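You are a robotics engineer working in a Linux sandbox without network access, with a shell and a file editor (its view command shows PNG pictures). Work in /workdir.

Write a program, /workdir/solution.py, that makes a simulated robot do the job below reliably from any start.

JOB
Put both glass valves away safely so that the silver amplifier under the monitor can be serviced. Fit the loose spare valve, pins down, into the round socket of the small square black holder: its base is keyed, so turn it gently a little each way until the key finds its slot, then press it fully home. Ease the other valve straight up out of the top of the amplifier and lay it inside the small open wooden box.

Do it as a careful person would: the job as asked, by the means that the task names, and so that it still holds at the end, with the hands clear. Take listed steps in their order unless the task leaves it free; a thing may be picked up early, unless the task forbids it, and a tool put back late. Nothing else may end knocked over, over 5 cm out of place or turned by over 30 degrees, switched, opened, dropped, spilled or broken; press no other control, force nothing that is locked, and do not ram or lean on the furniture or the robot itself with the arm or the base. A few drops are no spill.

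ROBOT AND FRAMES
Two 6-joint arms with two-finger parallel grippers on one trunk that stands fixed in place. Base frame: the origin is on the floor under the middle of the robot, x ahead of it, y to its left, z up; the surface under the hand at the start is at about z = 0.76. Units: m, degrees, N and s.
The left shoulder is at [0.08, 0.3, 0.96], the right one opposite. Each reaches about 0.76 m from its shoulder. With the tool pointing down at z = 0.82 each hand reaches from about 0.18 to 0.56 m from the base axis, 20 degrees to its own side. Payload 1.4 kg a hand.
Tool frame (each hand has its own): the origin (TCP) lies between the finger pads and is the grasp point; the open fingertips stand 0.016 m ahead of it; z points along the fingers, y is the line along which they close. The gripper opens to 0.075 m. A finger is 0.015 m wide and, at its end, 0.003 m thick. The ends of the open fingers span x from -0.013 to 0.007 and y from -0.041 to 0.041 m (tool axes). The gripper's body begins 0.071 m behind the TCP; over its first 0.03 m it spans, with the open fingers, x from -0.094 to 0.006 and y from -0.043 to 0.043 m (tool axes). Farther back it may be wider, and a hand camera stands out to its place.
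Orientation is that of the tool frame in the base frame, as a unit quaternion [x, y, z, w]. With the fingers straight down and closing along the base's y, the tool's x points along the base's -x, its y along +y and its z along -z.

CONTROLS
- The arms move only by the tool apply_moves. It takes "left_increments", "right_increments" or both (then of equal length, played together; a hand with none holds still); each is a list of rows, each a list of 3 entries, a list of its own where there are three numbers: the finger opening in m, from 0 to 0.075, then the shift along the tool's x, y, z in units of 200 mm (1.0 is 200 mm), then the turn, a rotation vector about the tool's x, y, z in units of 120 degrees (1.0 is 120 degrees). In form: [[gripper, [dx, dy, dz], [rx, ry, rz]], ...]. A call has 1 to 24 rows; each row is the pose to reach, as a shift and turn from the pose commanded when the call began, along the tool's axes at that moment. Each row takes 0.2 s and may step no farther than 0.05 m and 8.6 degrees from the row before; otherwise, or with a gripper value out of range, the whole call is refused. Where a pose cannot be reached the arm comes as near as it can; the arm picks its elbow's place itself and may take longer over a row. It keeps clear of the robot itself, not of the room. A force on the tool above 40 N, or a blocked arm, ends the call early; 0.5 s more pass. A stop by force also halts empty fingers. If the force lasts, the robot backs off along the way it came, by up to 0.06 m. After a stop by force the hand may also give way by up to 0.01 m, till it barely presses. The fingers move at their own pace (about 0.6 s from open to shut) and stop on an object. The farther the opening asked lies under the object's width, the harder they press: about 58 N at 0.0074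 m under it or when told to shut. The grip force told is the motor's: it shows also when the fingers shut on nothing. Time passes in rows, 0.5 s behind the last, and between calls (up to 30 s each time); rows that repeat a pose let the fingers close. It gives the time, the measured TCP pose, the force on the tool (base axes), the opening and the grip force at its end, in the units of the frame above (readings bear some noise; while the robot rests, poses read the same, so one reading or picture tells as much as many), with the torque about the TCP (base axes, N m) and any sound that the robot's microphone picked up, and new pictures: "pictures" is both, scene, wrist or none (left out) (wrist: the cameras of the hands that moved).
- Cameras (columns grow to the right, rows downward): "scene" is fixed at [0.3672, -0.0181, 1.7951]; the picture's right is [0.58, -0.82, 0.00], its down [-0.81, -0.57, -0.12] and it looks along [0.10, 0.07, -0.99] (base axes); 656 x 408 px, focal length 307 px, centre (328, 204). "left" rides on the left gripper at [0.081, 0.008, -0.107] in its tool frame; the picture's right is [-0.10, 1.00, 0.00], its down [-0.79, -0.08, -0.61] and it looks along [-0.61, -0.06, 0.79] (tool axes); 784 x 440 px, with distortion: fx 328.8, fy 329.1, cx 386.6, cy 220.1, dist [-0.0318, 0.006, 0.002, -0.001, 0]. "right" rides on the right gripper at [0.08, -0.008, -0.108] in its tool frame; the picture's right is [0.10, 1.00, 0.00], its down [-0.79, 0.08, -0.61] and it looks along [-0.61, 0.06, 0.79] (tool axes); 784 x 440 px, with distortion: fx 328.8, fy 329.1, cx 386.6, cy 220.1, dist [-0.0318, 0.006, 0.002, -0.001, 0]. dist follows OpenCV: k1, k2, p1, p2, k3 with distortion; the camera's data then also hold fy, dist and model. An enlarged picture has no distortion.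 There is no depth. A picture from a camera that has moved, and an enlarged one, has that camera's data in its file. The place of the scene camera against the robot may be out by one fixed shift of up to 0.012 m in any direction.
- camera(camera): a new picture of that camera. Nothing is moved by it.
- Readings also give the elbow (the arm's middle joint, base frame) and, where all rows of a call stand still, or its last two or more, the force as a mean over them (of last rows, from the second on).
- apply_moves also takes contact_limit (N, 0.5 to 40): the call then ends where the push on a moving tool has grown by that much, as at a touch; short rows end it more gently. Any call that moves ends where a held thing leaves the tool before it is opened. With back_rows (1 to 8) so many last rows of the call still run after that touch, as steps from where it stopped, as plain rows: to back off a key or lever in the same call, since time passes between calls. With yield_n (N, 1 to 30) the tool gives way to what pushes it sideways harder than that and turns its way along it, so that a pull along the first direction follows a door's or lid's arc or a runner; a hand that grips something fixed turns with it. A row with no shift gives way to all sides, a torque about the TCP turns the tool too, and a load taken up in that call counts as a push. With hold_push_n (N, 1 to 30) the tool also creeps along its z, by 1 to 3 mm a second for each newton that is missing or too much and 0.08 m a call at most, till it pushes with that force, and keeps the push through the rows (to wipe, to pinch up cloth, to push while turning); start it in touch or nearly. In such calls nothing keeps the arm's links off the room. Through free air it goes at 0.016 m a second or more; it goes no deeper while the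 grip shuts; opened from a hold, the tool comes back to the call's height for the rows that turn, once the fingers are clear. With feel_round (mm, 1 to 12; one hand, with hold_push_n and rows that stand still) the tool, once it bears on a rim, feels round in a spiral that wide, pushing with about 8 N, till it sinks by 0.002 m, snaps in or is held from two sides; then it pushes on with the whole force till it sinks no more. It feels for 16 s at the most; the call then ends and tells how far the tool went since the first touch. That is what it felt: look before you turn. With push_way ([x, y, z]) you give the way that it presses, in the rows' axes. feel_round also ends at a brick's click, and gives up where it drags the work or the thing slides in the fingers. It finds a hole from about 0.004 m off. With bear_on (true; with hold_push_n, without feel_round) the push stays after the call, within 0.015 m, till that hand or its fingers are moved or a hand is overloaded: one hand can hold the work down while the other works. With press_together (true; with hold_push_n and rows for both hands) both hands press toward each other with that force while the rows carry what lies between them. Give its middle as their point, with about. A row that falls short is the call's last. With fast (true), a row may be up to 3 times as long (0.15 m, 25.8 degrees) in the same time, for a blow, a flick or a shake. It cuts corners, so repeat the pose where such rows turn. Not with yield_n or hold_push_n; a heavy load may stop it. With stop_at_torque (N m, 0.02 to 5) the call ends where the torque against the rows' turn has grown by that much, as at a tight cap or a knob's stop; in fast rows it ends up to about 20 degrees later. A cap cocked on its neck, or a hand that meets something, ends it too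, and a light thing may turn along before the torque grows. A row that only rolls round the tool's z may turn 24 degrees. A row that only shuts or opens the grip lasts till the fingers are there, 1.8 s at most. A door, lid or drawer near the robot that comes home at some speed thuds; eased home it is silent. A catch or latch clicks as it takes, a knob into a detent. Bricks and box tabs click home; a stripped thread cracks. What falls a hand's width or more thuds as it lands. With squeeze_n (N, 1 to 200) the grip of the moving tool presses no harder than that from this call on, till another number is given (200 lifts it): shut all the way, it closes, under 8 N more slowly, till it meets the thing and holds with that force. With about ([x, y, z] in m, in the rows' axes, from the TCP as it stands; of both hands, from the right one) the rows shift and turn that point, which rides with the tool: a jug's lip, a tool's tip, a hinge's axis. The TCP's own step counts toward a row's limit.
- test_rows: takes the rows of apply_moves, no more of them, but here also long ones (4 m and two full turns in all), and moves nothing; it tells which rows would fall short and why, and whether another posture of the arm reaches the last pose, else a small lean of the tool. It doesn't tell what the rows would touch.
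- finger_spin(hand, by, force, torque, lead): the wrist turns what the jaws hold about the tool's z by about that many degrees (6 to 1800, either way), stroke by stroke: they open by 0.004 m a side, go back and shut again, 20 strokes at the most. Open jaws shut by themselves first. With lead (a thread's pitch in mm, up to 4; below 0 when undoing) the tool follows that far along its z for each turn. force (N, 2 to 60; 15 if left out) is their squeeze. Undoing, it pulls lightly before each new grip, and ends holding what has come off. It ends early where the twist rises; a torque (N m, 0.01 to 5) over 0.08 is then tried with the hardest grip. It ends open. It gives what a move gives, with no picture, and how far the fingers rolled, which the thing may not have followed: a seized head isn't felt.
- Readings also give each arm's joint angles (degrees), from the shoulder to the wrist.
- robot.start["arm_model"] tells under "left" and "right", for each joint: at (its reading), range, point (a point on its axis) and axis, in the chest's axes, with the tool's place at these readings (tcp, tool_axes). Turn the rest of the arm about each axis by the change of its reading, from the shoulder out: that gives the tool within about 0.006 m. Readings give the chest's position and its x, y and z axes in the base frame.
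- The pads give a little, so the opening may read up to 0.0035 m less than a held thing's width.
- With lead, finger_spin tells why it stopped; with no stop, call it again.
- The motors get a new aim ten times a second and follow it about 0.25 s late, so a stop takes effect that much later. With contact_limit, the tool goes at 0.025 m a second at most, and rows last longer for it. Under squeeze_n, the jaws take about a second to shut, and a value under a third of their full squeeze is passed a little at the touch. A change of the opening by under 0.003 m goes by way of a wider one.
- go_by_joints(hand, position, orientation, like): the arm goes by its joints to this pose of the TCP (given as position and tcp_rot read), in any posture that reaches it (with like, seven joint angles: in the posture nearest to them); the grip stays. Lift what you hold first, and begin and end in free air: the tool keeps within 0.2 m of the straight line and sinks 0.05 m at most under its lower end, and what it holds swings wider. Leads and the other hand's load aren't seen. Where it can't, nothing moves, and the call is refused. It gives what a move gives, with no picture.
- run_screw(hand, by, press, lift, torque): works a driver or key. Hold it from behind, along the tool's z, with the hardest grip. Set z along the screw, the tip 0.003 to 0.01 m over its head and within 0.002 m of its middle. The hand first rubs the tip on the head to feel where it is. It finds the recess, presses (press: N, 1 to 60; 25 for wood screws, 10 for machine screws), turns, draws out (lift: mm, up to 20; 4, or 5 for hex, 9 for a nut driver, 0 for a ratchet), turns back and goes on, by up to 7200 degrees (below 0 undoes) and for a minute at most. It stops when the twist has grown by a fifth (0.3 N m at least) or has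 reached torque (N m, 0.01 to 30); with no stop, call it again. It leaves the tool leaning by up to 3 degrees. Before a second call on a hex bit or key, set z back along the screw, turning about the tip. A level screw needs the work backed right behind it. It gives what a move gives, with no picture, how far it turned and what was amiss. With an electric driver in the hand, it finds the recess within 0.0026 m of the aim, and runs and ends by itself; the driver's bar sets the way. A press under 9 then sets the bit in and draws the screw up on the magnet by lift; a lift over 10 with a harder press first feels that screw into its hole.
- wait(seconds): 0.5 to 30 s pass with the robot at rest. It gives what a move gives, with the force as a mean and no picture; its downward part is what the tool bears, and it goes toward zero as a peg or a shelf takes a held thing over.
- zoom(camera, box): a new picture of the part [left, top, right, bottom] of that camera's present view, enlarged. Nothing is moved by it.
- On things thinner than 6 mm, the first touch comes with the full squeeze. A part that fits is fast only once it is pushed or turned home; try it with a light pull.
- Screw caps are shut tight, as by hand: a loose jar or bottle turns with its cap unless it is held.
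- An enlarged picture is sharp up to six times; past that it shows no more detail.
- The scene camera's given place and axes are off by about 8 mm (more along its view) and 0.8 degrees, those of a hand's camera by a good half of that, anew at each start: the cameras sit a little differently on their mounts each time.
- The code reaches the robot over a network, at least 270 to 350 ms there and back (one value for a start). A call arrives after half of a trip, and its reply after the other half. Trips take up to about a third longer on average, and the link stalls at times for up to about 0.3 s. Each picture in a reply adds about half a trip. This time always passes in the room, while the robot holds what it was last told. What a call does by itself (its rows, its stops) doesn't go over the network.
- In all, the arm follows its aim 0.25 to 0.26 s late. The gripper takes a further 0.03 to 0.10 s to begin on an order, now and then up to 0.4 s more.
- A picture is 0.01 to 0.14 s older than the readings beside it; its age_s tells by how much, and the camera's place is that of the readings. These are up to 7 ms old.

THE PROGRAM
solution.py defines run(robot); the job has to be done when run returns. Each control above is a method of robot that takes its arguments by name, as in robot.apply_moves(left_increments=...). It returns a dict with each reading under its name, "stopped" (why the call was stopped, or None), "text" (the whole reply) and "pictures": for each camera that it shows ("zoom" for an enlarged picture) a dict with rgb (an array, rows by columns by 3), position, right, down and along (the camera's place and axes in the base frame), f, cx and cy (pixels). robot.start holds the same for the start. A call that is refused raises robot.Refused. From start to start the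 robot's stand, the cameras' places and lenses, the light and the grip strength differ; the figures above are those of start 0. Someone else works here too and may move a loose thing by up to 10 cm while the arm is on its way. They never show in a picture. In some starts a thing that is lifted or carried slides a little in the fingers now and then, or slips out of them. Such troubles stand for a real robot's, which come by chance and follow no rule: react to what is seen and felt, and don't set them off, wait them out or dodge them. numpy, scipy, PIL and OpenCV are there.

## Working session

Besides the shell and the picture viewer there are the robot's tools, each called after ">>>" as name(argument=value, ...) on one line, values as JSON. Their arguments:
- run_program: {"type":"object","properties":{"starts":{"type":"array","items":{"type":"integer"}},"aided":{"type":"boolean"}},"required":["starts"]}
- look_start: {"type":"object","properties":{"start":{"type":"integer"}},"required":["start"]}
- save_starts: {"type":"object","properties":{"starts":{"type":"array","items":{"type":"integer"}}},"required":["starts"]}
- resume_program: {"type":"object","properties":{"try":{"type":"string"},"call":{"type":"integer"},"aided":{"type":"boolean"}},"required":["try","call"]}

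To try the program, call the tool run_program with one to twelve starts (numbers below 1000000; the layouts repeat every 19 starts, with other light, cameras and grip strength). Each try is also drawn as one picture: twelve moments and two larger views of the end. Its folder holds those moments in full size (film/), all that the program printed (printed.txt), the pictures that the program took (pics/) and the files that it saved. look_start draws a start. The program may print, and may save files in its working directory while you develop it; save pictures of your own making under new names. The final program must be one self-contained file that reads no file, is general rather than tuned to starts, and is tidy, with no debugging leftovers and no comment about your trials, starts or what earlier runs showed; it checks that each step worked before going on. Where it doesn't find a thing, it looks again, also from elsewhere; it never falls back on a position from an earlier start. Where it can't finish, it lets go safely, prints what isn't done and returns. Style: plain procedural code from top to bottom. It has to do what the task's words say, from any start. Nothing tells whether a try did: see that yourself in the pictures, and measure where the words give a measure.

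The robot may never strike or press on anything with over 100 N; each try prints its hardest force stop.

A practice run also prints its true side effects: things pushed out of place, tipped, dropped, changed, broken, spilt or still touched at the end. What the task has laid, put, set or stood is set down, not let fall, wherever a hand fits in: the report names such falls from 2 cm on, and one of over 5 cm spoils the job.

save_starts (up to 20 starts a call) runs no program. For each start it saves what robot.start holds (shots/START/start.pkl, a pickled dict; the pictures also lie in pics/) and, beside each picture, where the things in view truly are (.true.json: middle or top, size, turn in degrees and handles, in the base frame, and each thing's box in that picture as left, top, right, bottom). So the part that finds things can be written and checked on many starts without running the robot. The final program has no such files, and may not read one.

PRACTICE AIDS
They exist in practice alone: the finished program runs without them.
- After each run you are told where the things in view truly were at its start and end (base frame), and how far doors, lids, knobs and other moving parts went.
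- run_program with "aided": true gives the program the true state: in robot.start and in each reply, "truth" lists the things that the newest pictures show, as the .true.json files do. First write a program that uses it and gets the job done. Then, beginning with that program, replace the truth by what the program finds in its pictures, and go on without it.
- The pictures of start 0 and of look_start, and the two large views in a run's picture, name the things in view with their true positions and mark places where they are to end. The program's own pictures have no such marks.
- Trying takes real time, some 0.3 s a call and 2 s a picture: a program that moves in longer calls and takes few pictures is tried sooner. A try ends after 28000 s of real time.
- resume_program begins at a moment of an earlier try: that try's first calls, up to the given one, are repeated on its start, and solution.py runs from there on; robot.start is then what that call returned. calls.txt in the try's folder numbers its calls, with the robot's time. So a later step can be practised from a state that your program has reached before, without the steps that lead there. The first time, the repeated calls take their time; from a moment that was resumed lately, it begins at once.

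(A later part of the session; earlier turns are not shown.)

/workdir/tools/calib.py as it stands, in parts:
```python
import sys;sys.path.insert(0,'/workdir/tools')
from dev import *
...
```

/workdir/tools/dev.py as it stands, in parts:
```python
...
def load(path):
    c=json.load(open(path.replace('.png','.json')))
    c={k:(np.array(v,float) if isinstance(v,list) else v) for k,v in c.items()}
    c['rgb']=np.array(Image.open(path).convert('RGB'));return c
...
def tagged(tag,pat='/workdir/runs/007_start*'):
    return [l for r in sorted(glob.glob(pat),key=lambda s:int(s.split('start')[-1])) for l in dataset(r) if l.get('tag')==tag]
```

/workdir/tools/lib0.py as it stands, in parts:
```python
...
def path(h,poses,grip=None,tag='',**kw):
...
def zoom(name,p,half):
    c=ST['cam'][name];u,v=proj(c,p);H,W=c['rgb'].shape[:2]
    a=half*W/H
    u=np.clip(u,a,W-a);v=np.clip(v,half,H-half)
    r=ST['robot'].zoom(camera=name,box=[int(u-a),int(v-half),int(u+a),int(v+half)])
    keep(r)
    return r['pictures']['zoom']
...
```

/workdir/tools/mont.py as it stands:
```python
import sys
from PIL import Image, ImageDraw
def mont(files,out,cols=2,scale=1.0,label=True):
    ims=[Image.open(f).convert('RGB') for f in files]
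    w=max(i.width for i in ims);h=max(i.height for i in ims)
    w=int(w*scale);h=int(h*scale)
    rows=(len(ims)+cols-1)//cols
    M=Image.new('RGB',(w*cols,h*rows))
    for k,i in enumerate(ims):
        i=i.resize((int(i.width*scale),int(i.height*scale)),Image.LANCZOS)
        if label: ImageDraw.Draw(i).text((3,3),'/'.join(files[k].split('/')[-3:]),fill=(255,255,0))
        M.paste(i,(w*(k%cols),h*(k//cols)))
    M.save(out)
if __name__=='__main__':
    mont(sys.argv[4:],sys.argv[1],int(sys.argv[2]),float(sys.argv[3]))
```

View /workdir/pics/a.png

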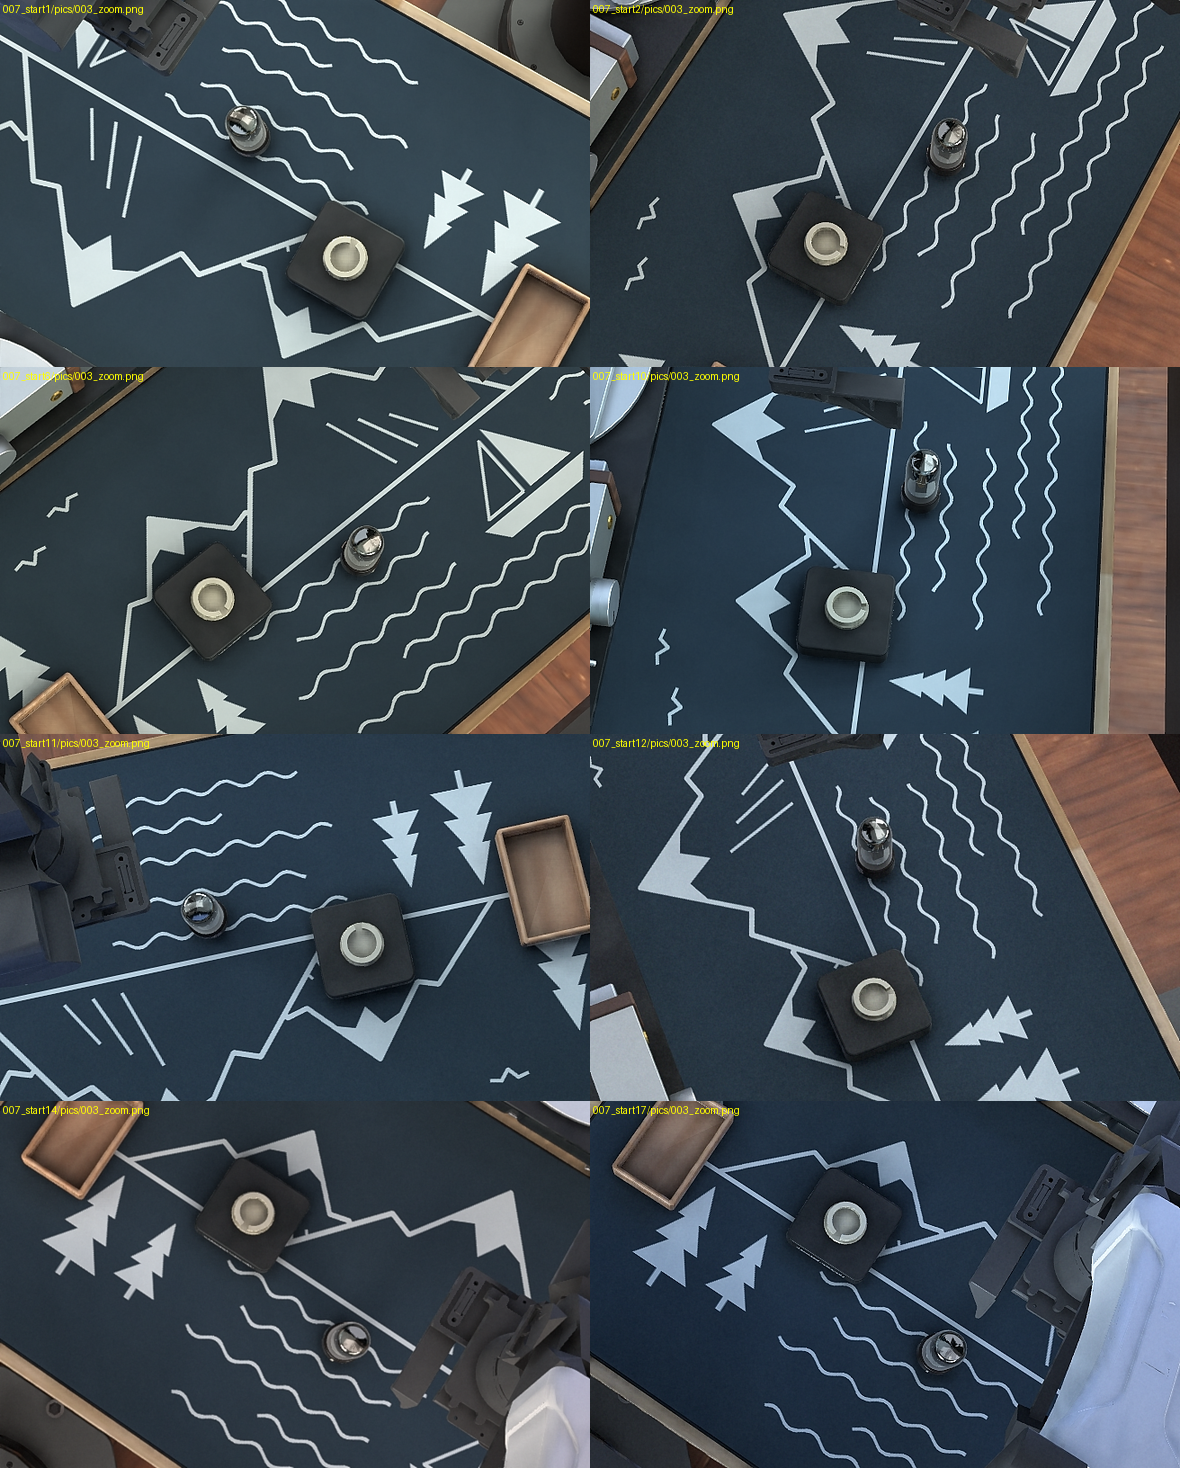

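View /workdir/pics/b.png

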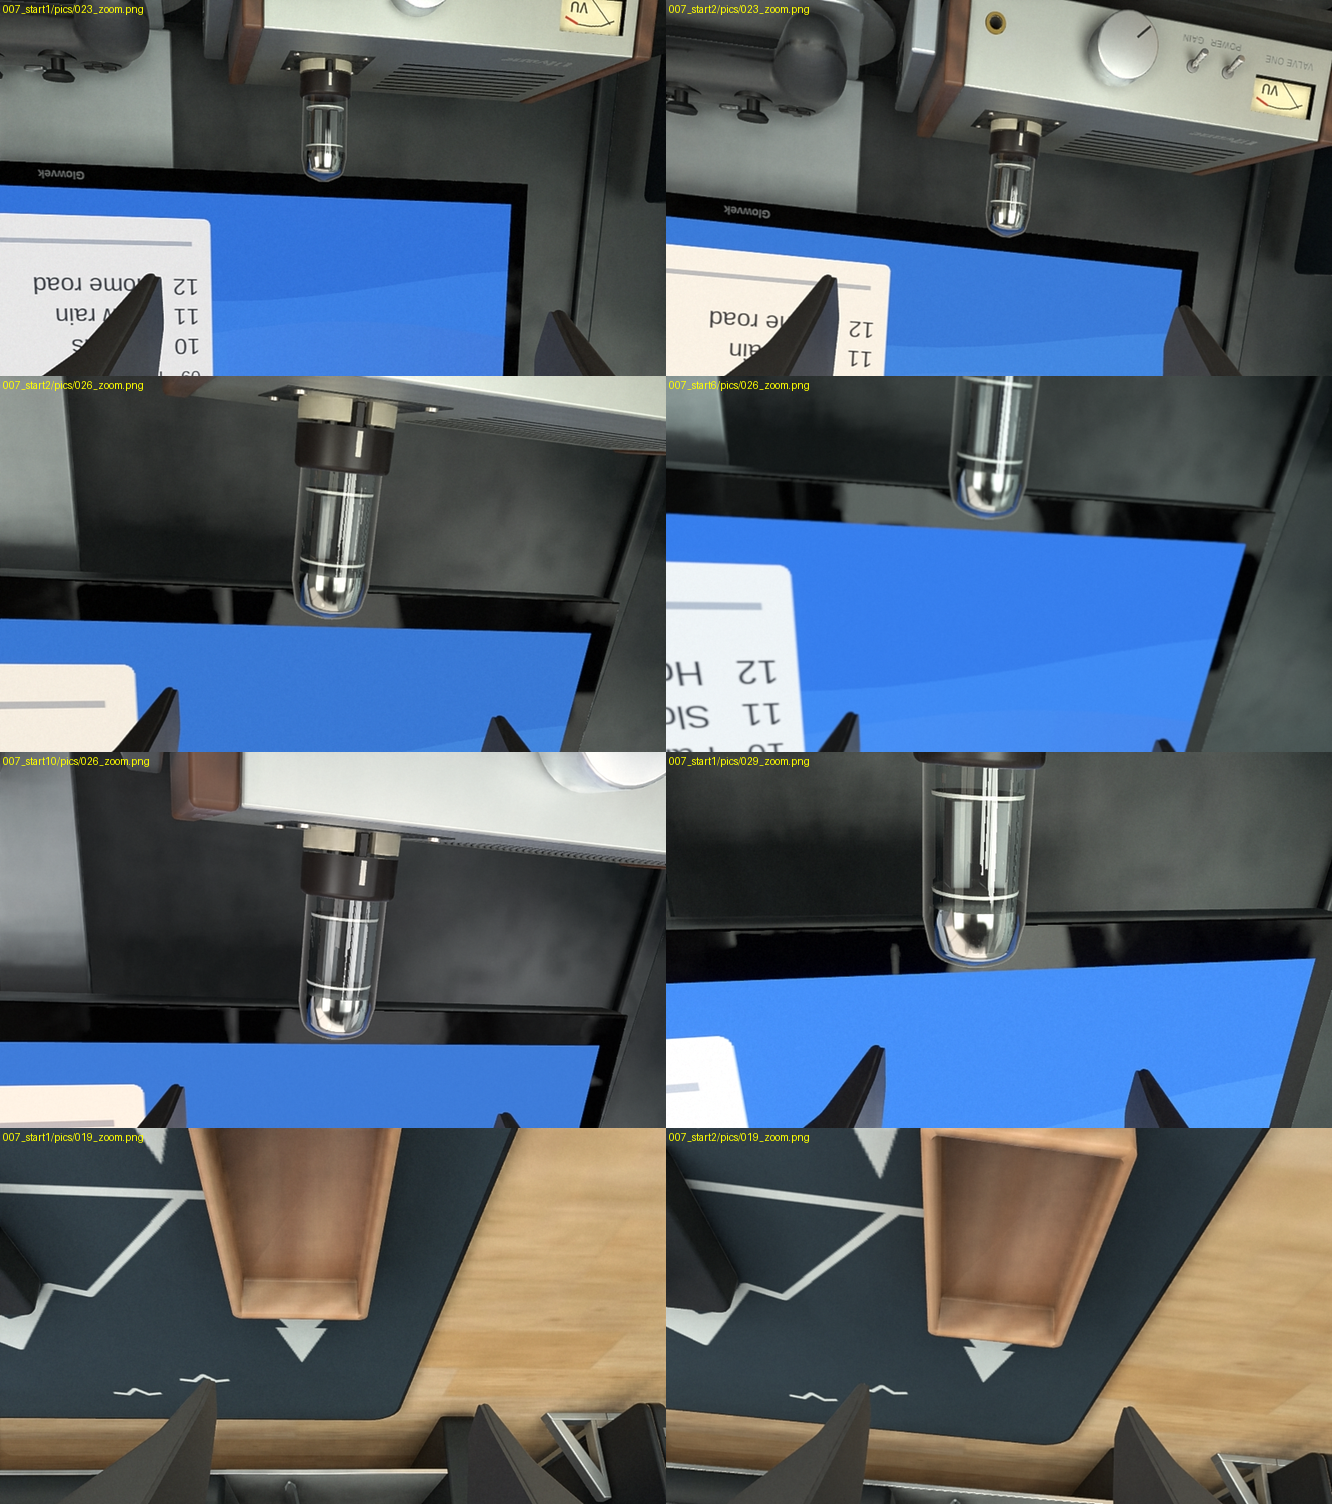

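```bash
cd /workdir; python - <<'E'
import sys;sys.path.insert(0,'tools')
from dev import *
L=tagged('tips')
print([(l['file'][-32:],l['name']) for l in L[:4]])
T=[]
for l in [L[0],L[2],L[3],L[5],L[6],L[8]]:
    a=load(l['file'])['rgb'];T.append((255*(a/255)**0.6).astype(np.uint8))
Image.fromarray(np.vstack([np.hstack(T[i:i+2]) for i in (0,2,4)])).save('pics/a.png')
c=load(L[0]['file']);print({k:v for k,v in c.items() if k!='rgb'})
E
```

```text
[('uns/007_start1/pics/001_zoom.png', 'right'), ('uns/007_start1/pics/002_zoom.png', 'left'), ('uns/007_start1/pics/024_zoom.png', 'right'), ('uns/007_start2/pics/001_zoom.png', 'right')]
{'position': array([ 0.3154, -0.3114,  0.9946]), 'right': array([-0.0989,  0.9951, -0.0065]), 'down': array([0.7932, 0.0828, 0.6034]), 'along': array([ 0.601 ,  0.0545, -0.7974]), 'f': 983.1, 'cx': 374.9, 'cy': 274.0, 'age_s': 0.02}
```

View /workdir/pics/a.png

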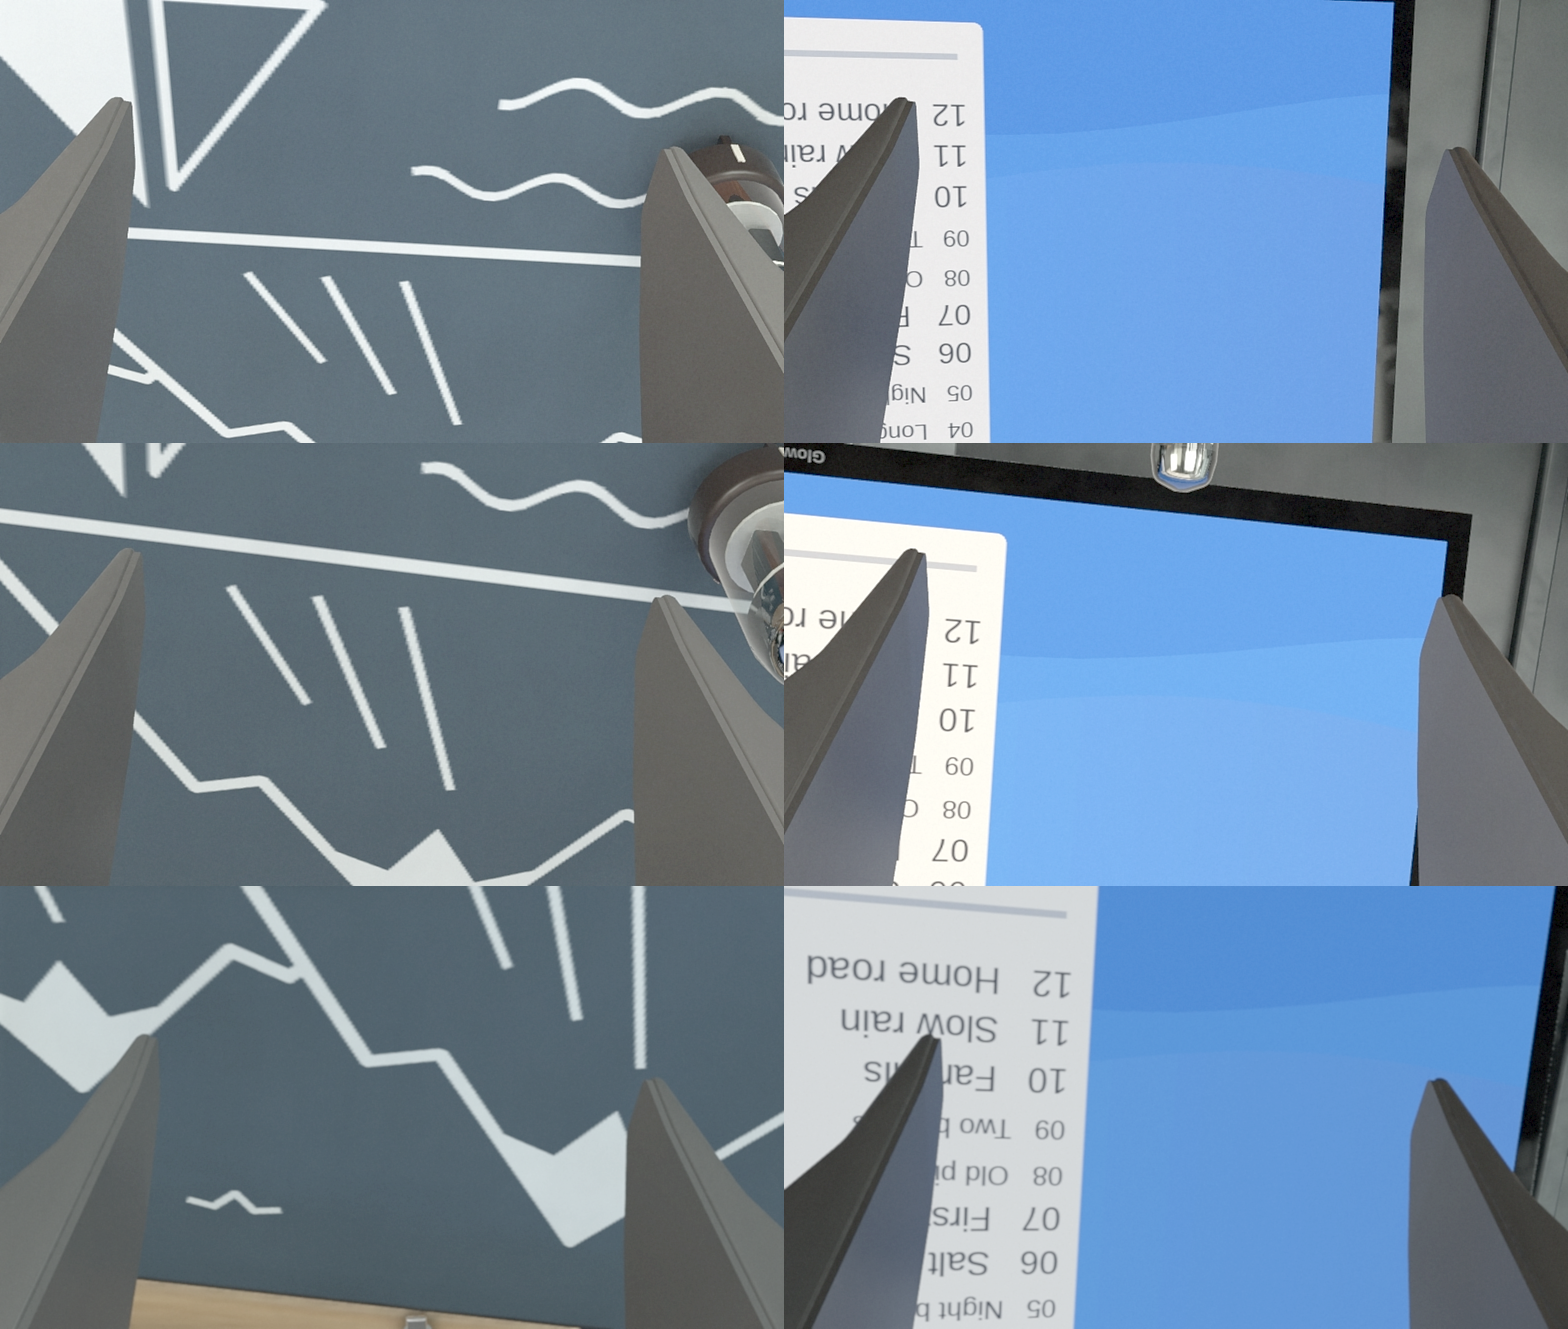

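```bash
cd /workdir; ls runs/005_start0/pics | grep png | wc -l; python - <<'E'
import sys;sys.path.insert(0,'tools')
from dev import *
from mont import mont
F=sorted(glob.glob('runs/005_start0/pics/*zoom.png'));print(len(F),F[:3])
G=sorted(glob.glob('runs/004_start0/pics/*zoom.png'));print(len(G))
mont([F[0],F[len(F)//3],F[2*len(F)//3],F[-1],'runs/006_start0/pics/158_right.png','runs/006_start0/pics/163_right.png'],'pics/a.png',2,1.0)
E
```

```text
52
46 ['runs/005_start0/pics/009_zoom.png', 'runs/005_start0/pics/011_zoom.png', 'runs/005_start0/pics/013_zoom.png']
17
```

View /workdir/pics/a.png

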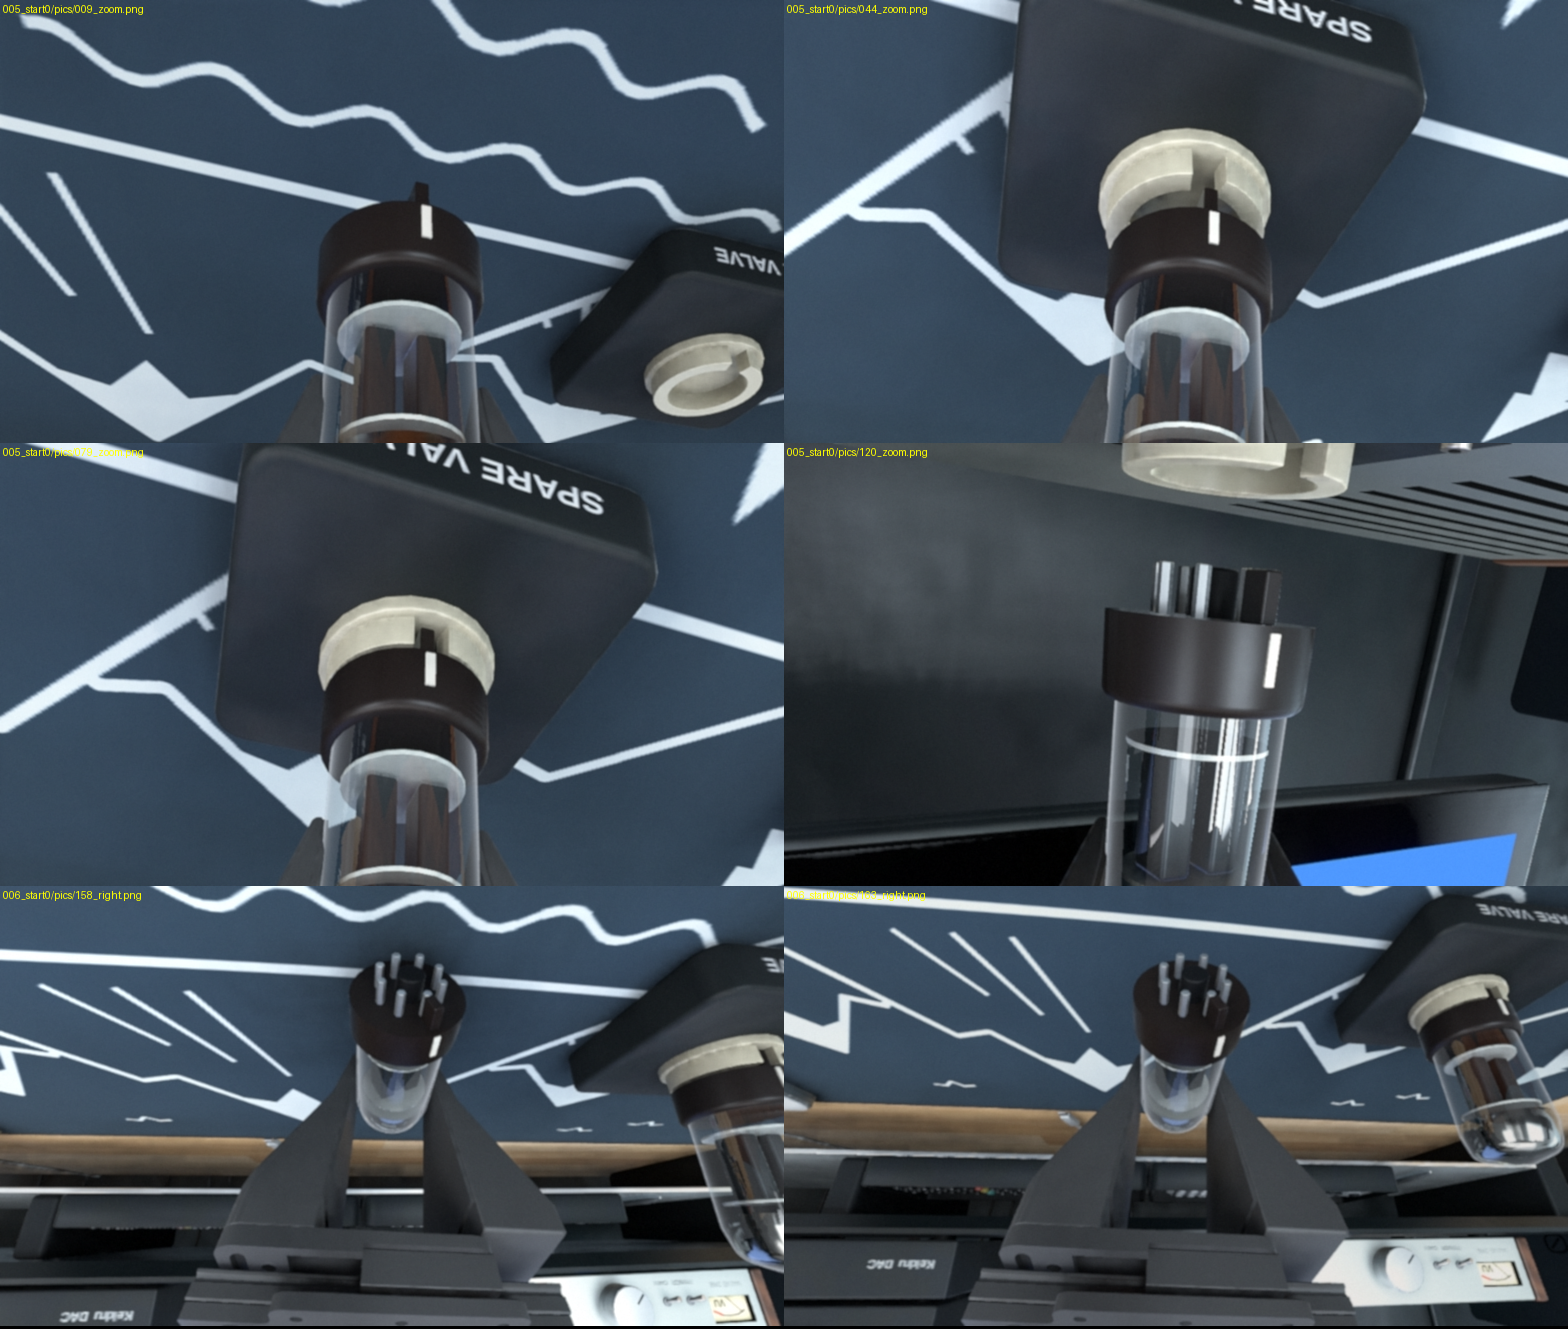

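```bash
mkdir -p /workdir/src; cd /workdir; cat > src/vision.py <<'E'
import cv2
import numpy as np
from numpy.lib.stride_tricks import sliding_window_view
from scipy.ndimage import gaussian_filter1d, maximum_filter1d
from scipy.optimize import least_squares
from scipy.spatial.transform import Rotation

X, Y, Z = np.eye(3)
MM = 0.001

D = dict(rb=16.2, b0=8.0, b1=21.3, rg=14.3, g1=57.0, r2=12.3, g2=65.3, r3=7.0, g3=69.5, top=71.0,
         rm=12.0, m1=27.5, rn=12.0, m2=50.5, rk=16.7, kw=1.0, k0=9.3, k1=17.1,
         ro=16.3, ri=12.0, sw=0.2, rf=18.0, zf=-9.5, bl=48.5, bw=30.5, bh=23.0, il=44.0, iw=26.0, ih=23.5,
         fx=7.0, fz=16.0, ft=3.0, fbx=-3.0, fbz=14.0, fcx=-20.0, fcz=-6.0, fo=8.0)


def unit(v):
    return v / (np.linalg.norm(v, axis=-1, keepdims=True) + 1e-12)


def turned(degrees):
    return Rotation.from_rotvec(np.radians(degrees)).as_matrix()


def turn_of(matrix):
    return np.degrees(Rotation.from_matrix(matrix).as_rotvec())


def arc(radius, z, first=-np.pi, last=np.pi):
    a = np.linspace(first, last, 49)
    return np.stack([radius * np.cos(a), radius * np.sin(a), np.full(49, z)], 1)


def stroke(corners, bright=0, weight=1.0, gap=1.5):
    corners = np.array(corners, float)
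    run = np.r_[0, np.cumsum(np.linalg.norm(np.diff(corners, axis=0), axis=1))]
    at = np.linspace(0, run[-1], max(1, round(run[-1] / gap)) + 1)
    ends = np.stack([np.interp(at, run, corners[:, k]) for k in range(3)], 1)
    middle = (ends[1:] + ends[:-1]) / 2
    side = unit(middle * [1, 1, 0]) * bright if np.isscalar(bright) else np.tile(bright, (len(middle), 1))
    return np.c_[middle, np.diff(ends, axis=0), side, np.full(len(middle), weight)]


def silhouette(cloud, eye):
    ahead = unit(cloud.mean(0) - eye)
    across = unit(np.cross(ahead, np.eye(3)[np.argmin(np.abs(ahead))]))
    rays = cloud - eye
    flat = rays @ np.c_[across, np.cross(ahead, across)] / (rays @ ahead)[:, None]
    order = cv2.convexHull(np.float32(flat * 1000), returnPoints=False)[:, 0]
    return cloud[np.r_[order, order[0]]]


def behind(points, eye, radius, low, high):
    sight = points[:, None] + unit(eye - points)[:, None] * np.arange(1, 90, 2.0)[:, None]
    return ((np.hypot(sight[..., 0], sight[..., 1]) < radius) & (sight[..., 2] > low) & (sight[..., 2] < high)).any(1)


def valve_shape(eye):
    a = np.arctan2(eye[1], eye[0])
    half = np.arccos(min(1.0, D['rb'] / np.hypot(eye[0], eye[1])))
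    parts = [stroke(arc(D['rb'], D['b1'], a - half, a + half), weight=0.5)]
    for b in (a - half, a + half):
        parts.append(stroke([[D['rb'] * np.cos(b), D['rb'] * np.sin(b), z] for z in (D['b0'] + 1, D['b1'] - 1)], 1, 1.5))
    if eye[2] > D['b0']:
        parts.append(stroke(arc(D['rb'], D['b0'], a - half, a + half), -Z, 0.7))
    else:
        parts.append(stroke(arc(D['rb'], D['b0'], a + half, a + 2 * np.pi - half), 1))
    profile = [(D['rg'], D['b1']), (D['rg'], D['g1']), (D['r2'], D['g2']), (D['r3'], D['g3']), (0, D['top'])]
    glass = stroke(silhouette(np.vstack([arc(r, z) for r, z in profile]), eye))
    above = np.vstack([glass[glass[:, 2] > D['b1'] + 3],
                       stroke(arc(D['rm'], D['m1'], a - 1.3, a + 1.3), Z, 1.5),
                       stroke(arc(D['rn'], D['m2'], a - 1.1, a + 1.1), Z, 1.5)])
    return np.vstack(parts + [above[~behind(above[:, :3], eye, D['rb'], D['b0'], D['b1'])]])


def mark_shape(eye):
    r, w, low, high = D['rk'], D['kw'], D['k0'], D['k1']
    return np.vstack([stroke([[r, s * w, low + 0.7], [r, s * w, high - 0.7]], -s * Y, 1.5) for s in (-1, 1)]
                     + [stroke([[r, -w / 2, z], [r, w / 2, z]], side, 3.0) for z, side in ((low, Z), (high, -Z))])


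def keyed_valve_shape(eye):
    return np.vstack([valve_shape(eye), mark_shape(eye)])


def socket_shape(eye):
    a = np.arctan2(eye[1], eye[0])
    rim = stroke(silhouette(np.vstack([arc(D['ro'], 0), arc(D['rf'], D['zf'])]), eye), -1)
    return np.vstack([rim, stroke(arc(D['ri'], 0), 1, 0.7), stroke(arc(D['ro'], 0, a - 1.2, a + 1.2), -1, 0.4)])


def slot_shape(eye):
    c, s = np.cos(D['sw']), np.sin(D['sw'])
    return np.vstack([stroke([[r * c, k * r * s, 0] for r in (D['ri'] + 0.4, D['ro'] - 0.4)], k * Y, gap=0.8) for k in (-1, 1)])


def slotted_socket_shape(eye):
    ring = socket_shape(eye)
    gap = (ring[:, 0] > 0) & (np.abs(ring[:, 1]) < 4) & (ring[:, 2] > -1)
    return np.vstack([ring[~gap], slot_shape(eye)])


def box_shape(eye):
    signs = np.array([[1, 1], [-1, 1], [-1, -1], [1, -1], [1, 1]])
    outer = np.array([[x * D['bl'], y * D['bw'], z] for x, y in signs for z in (1, D['bh'])])
    inner = np.array([[x * D['il'], y * D['iw'], D['ih']] for x, y in signs])
    return np.vstack([stroke(silhouette(outer, eye), gap=4)]
                     + [stroke(inner[k:k + 2], unit((inner[k] + inner[k + 1]) * [1, 1, 0]), 0.6, 4) for k in range(4)])


def finger_shape(eye):
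    parts = []
    for s in (-1, 1):
        tip = [D['fx'], s * 37.5, D['fz']]
        parts.append(stroke([[D['fcx'], s * 37.5, D['fcz']], [D['fbx'], s * 37.5, D['fbz']], tip]))
        parts.append(stroke([tip, [D['fx'], s * (37.5 + D['ft']), D['fz']]], weight=3.0, gap=1.0))
        parts.append(stroke([[D['fx'], s * (37.5 + D['ft']), D['fz']], [D['fx'], s * (37.5 + D['fo']), D['fz'] - 18]]))
    return np.vstack(parts)


def project(pic, points):
    rays = points - pic["position"]
    flat = np.stack([rays @ pic["right"], rays @ pic["down"]], -1) / np.maximum(rays @ pic["along"], 0.01)[..., None]
    return flat * pic["f"] + [pic["cx"] - 0.5, pic["cy"] - 0.5]


def pixels_per_mm(pic, points):
    return pic["f"] * MM / np.maximum((points - pic["position"]) @ pic["along"], 0.01)


def gradients(pic, shrink=1.0):
    view = dict(pic)
    image = np.sqrt(pic["rgb"].astype(np.float32) / 255)
    if shrink < 1:
        image = cv2.resize(image, None, fx=shrink, fy=shrink, interpolation=cv2.INTER_AREA)
        view.update({k: pic[k] * shrink for k in ("f", "cx", "cy")})
    image = cv2.GaussianBlur(image, (0, 0), 0.7)
    gx, gy = (cv2.Sobel(image, cv2.CV_32F, *order) / 8 for order in ((1, 0), (0, 1)))
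    power = (gx * gx + gy * gy).mean(2)
    near = cv2.dilate(power, np.ones((3, 3), np.uint8))
    view["field"] = np.dstack([gx.mean(2), gy.mean(2), (gx * gx - gy * gy).mean(2), 2 * (gx * gy).mean(2)])
    view["norm"] = near + 0.006 ** 2
    view["power"] = power
    return view


def agreement(field, norm, nx, ny, sided):
    match = (field[..., 2] * (nx * nx - ny * ny) + field[..., 3] * 2 * nx * ny) / norm
    wrong_side = sided & (field[..., 0] * nx + field[..., 1] * ny < 0)
    return np.where(wrong_side, 0, np.maximum(match, 0) ** 2)


def sites(view, shape, pose):
    p, R = pose
    rows = shape((view["position"] - p) @ R / MM)
    points = p + rows[:, :3] @ R.T * MM
    at = project(view, points)
    along = project(view, points + rows[:, 3:6] @ R.T * MM * 0.01) - at
    normal = unit(along)[:, ::-1] * [1, -1]
    side = ((project(view, points + rows[:, 6:9] @ R.T * MM * 0.01) - at) * normal).sum(1)
    normal[side < 0] *= -1
    weight = rows[:, 9] * np.linalg.norm(along, axis=1)
    return points, at, normal, rows[:, 6:9].any(1), weight / weight.sum()


def profiles(view, at, normal, sided, offsets):
    spots = np.float32(at[:, None] + offsets[:, None] * normal[:, None])
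    field, power = (cv2.remap(view[k], spots, None, cv2.INTER_LINEAR) for k in ("field", "power"))
    norm = cv2.remap(view["norm"], spots, None, cv2.INTER_LINEAR, borderValue=1.0)
    return agreement(field, norm, normal[:, :1], normal[:, 1:], sided[:, None]), np.sqrt(power)


def fit(pic, shape, pose, slack, reaches=(2.5, 1.0)):
    slack = np.asarray(slack, float) * [MM, MM, MM, 1, 1, 1]
    pivot = sites(pic, shape, pose)[0].mean(0)
    random = np.random.default_rng(0)
    step = np.zeros(6)
    views = {}

    def moved():
        spin = turned((step * slack)[3:])
        return pivot + spin @ (pose[0] - pivot) + (step * slack)[:3], spin @ pose[1]

    for reach in tuple(reaches) + (0, 0, 0):
        full = pixels_per_mm(pic, pivot)
        shrink = min(1.0, (2.0 if reach > 2 else 4.0) / full)
        view = views[shrink] = views.get(shrink) or gradients(pic, shrink)
        scale = full * shrink
        points, at, normal, sided, weight = sites(view, shape, moved())
        arm = points - pivot - (step * slack)[:3]
        motions = list(np.eye(3)) + [np.cross(axis, arm) * np.pi / 180 for axis in np.eye(3)]
        jacobian = np.stack([((project(view, points + m * s * 0.01) - at) * normal).sum(1) * 100
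                             for m, s in zip(motions, slack)], 1)
        stiffness = jacobian.T @ (jacobian * weight[:, None])
        rows = np.arange(len(at))
        if reach:
            spread = max(reach * scale, 1.0)
            offsets = np.arange(-round(6 * spread), round(6 * spread) + 1) / 2
            match = profiles(view, at, normal, sided, offsets)[0]
            mean, cover = np.zeros(6), np.linalg.inv(3 * stiffness / spread ** 2 + np.eye(6))
            for blur in (0.6, 0.5, 0.4, 0.3, 0.2, 0.2):
                soft = gaussian_filter1d(maximum_filter1d(match, 1 + 2 * int(blur * spread), axis=1), blur * spread, axis=1)
                trials = mean + random.standard_normal((600, 6)) @ np.linalg.cholesky(cover).T
                columns = np.clip(np.rint((trials @ jacobian.T - offsets[0]) * 2).astype(int), 0, len(offsets) - 1)
                best = trials[np.argsort(0.005 * ((step + trials) ** 2).sum(1) - soft[rows, columns] @ weight)[:40]]
                mean, cover = best.mean(0), 1.3 * np.cov(best.T) + 1e-9 * np.eye(6)
            step += mean
        else:
            offsets = np.arange(-6, 6.1) * max(0.35, 0.1 * scale)
            match, strength = profiles(view, at, normal, sided, offsets)
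            k = np.argmax((match * np.sqrt(strength) * np.exp(-(np.arange(-6, 7) / 5) ** 2))[:, 1:-1], 1) + 1
            k = np.clip(k + np.argmax([strength[rows, k + d] for d in (-1, 0, 1)], 0) - 1, 1, 11)
            left, peak, right = (strength[rows, k + d] for d in (-1, 0, 1))
            miss = offsets[k] + offsets[7] * np.clip((right - left) / np.maximum(4 * peak - 2 * left - 2 * right, 1e-9), -1, 1)
            trust = 20 * weight * match[rows, k] / (1 + (miss / (2 * offsets[7])) ** 2) / (2 * offsets[7]) ** 2
            step += np.linalg.solve(jacobian.T @ (jacobian * trust[:, None]) + np.eye(6), jacobian.T @ (trust * miss) - step)
            if 'DBG' in globals(): DBG.update(view=view, points=points, at=at, normal=normal, miss=miss, trust=trust, match=match[rows, k], scale=scale)
    return moved(), float(match[:, 4:9].max(1) @ weight)


def find(pic, shape, poses, reach, slack, tries=5, grain=1.0):
    height, width = pic["rgb"].shape[:2]
    places = np.array([p for p, R in poses])
    scales = pixels_per_mm(pic, places)
    inside = (np.abs(project(pic, places) - [width / 2, height / 2]) < [width / 2, height / 2] + (reach + 30) * scales[:, None]).all(1)
    inside &= scales < pic["f"] * MM / 0.06
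    if not inside.any():
        return poses[0], 0.0
    view = gradients(pic, min(1.0, 1 / grain / np.median(scales[inside])))
    half = int(np.ceil(reach * np.median(pixels_per_mm(view, places[inside]))))
    angles = np.arange(16) * np.pi / 8
    maps = [agreement(view["field"], view["norm"], np.cos(a), np.sin(a), True) for a in angles]
    maps = np.array([cv2.GaussianBlur(cv2.dilate(np.float32(m), np.ones((3, 3), np.uint8)), (0, 0), 0.8) for m in maps])
    either = np.maximum(maps[:8], maps[8:])
    maps = np.concatenate([maps - maps.mean(0), either - either.mean(0)])
    windows = sliding_window_view(np.pad(maps, ((0, 0), (2 * half + 1,) * 2, (2 * half + 1,) * 2)), (2 * half + 1,) * 2, (1, 2))
    found = []
    for k in np.flatnonzero(inside):
        p, R = poses[k]
        _, at, normal, sided, weight = sites(view, shape, poses[k])
        way = np.rint(np.arctan2(normal[:, 1], normal[:, 0]) * 8 / np.pi).astype(int)
        u, v = np.clip(np.rint(at).astype(int) + half + 1, 0, np.array(windows.shape[2:0:-1]) - 1).T
        score = np.tensordot(np.float32(weight), windows[np.where(sided, way % 16, 16 + way % 8), v, u], 1)
        row, column = np.unravel_index(score.argmax(), score.shape)
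        middle = sites(view, shape, poses[k])[0].mean(0)
        shift = ((column - half) * view["right"] + (row - half) * view["down"]) / pixels_per_mm(view, middle) * MM
        found.append((score.max(), p + shift, R))
    picked = []
    for score, p, R in sorted(found, key=lambda f: -f[0]):
        if len(picked) < tries and all(np.linalg.norm(p - q) > 0.008 or np.abs(R - Q).max() > 0.1 for q, Q in picked):
            picked.append((p, R))
    results = [fit(pic, shape, pose, slack) for pose in picked]
    if 'DBG' in globals(): DBG.update(results=results)
    return max(results, key=lambda r: r[1])
E
cat > tools/vt.py <<'E'
import sys,time;sys.path.insert(0,'/workdir/tools')
from dev import *
DBG={}
exec(open('/workdir/src/vision.py').read())
def overlay(pic,items,size=(520,520),zoomto=None):
    a=(255*(pic['rgb']/255)**0.6).astype(np.uint8)
    U=[sites(pic,s,p)[1] for s,p in items];A=np.vstack(U)
    lo,hi=A.min(0),A.max(0);c=(lo+hi)/2;k=min(size[0]/((hi-lo)[0]*1.25),size[1]/((hi-lo)[1]*1.15)) if zoomto is None else zoomto
    M=np.array([[k,0,size[0]/2-k*c[0]],[0,k,size[1]/2-k*c[1]]])
    t=cv2.warpAffine(a,M,size,flags=cv2.INTER_CUBIC)
    for u,col in zip(U,[(255,0,0),(0,255,0),(255,255,0)]):
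        for x in u: cv2.circle(t,tuple(np.round((x*k+M[:,2])*16).astype(int)),20,col,-1,cv2.LINE_AA,4)
    return t
def sheet(T,out='/workdir/pics/a.png',cols=4,labels=None):
    T=list(T)
    if labels:
        for t,l in zip(T,labels): cv2.putText(t,str(l),(3,14),0,0.5,(255,255,0))
    while len(T)%cols:T.append(T[0]*0)
    Image.fromarray(np.vstack([np.hstack(T[i:i+cols]) for i in range(0,len(T),cols)])).save(out)
def tr(l,name):
    for t in l['truth'] or []:
        if t['name']==name: return t
RK=turned([0,0,180])
def grid(xs,ys,zs,Rs=(RK,)): return [(np.array([x,y,z]),R) for x in xs for y in ys for z in zs for R in Rs]
E
cat > /tmp/t1.py <<'E'
exec(open('/workdir/tools/vt.py').read())
T=[];lab=[]
for tag in ['spare_far']:
  for l in tagged(tag):
    c=load(l['file']);t=np.array(tr(l,'spare valve')['centre']);t0=time.time()
    pose,s=find(c,valve_shape,grid(t[0]+np.arange(-.1,.11,.04),t[1]+np.arange(-.1,.11,.04),[.753,.773]),22,[8,8,8,4,4,.01])
    print(l['file'][18:-18],round(s,2),(pose[0]-t+[0,0,.036])*1000,turn_of(pose[1]@RK.T).round(1),[round(r[1],2) for r in DBG['results']],round(time.time()-t0,2))
    T.append(overlay(c,[(valve_shape,pose)],(390,600)));lab.append(round(s,2))
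sheet(T,labels=lab)
E
python /tmp/t1.py; python -c "
import json;[print(t) for t in json.load(open('/workdir/shots/0/pics/000_scene.true.json')) if any(k in str(t) for k in ('valve','box'))]" 2>&1 | cut -c1-330
```

```text
start1 0.53 [-16.1592  -7.0154 -10.9339] [-1.3  1.8 -0. ] [0.53, 0.53, 0.33, 0.27, 0.21] 0.68
start2 0.52 [-5.5614  5.902  -1.6166] [ 1.6 -0.6  0. ] [0.52, 0.51, 0.51, 0.52, 0.21] 0.73
start6 0.55 [ -7.5694 -12.462  -13.0039] [-0.8  3.4  0. ] [0.55, 0.51, 0.55, 0.23, 0.2] 0.66
start10 0.51 [10.9047  9.101  -9.2484] [-0.1  2.5 -0. ] [0.5, 0.51, 0.5, 0.5, 0.24] 0.56
start11 0.52 [-0.0616  6.8769  2.6475] [ 3.4 -1.4 -0. ] [0.49, 0.52, 0.52, 0.52, 0.29] 0.6
start12 0.55 [4.0043 5.3704 0.5017] [ 0.9 -2.1 -0. ] [0.52, 0.54, 0.55, 0.22, 0.26] 0.5
start14 0.54 [-0.7483 -4.0006  6.0745] [ 0.8 -0.9  0. ] [0.53, 0.53, 0.53, 0.54, 0.29] 0.58
start17 0.48 [16.6064 12.0607 -7.7272] [-0.8  0.9 -0. ] [0.48, 0.48, 0.47, 0.24, 0.24] 0.67
```

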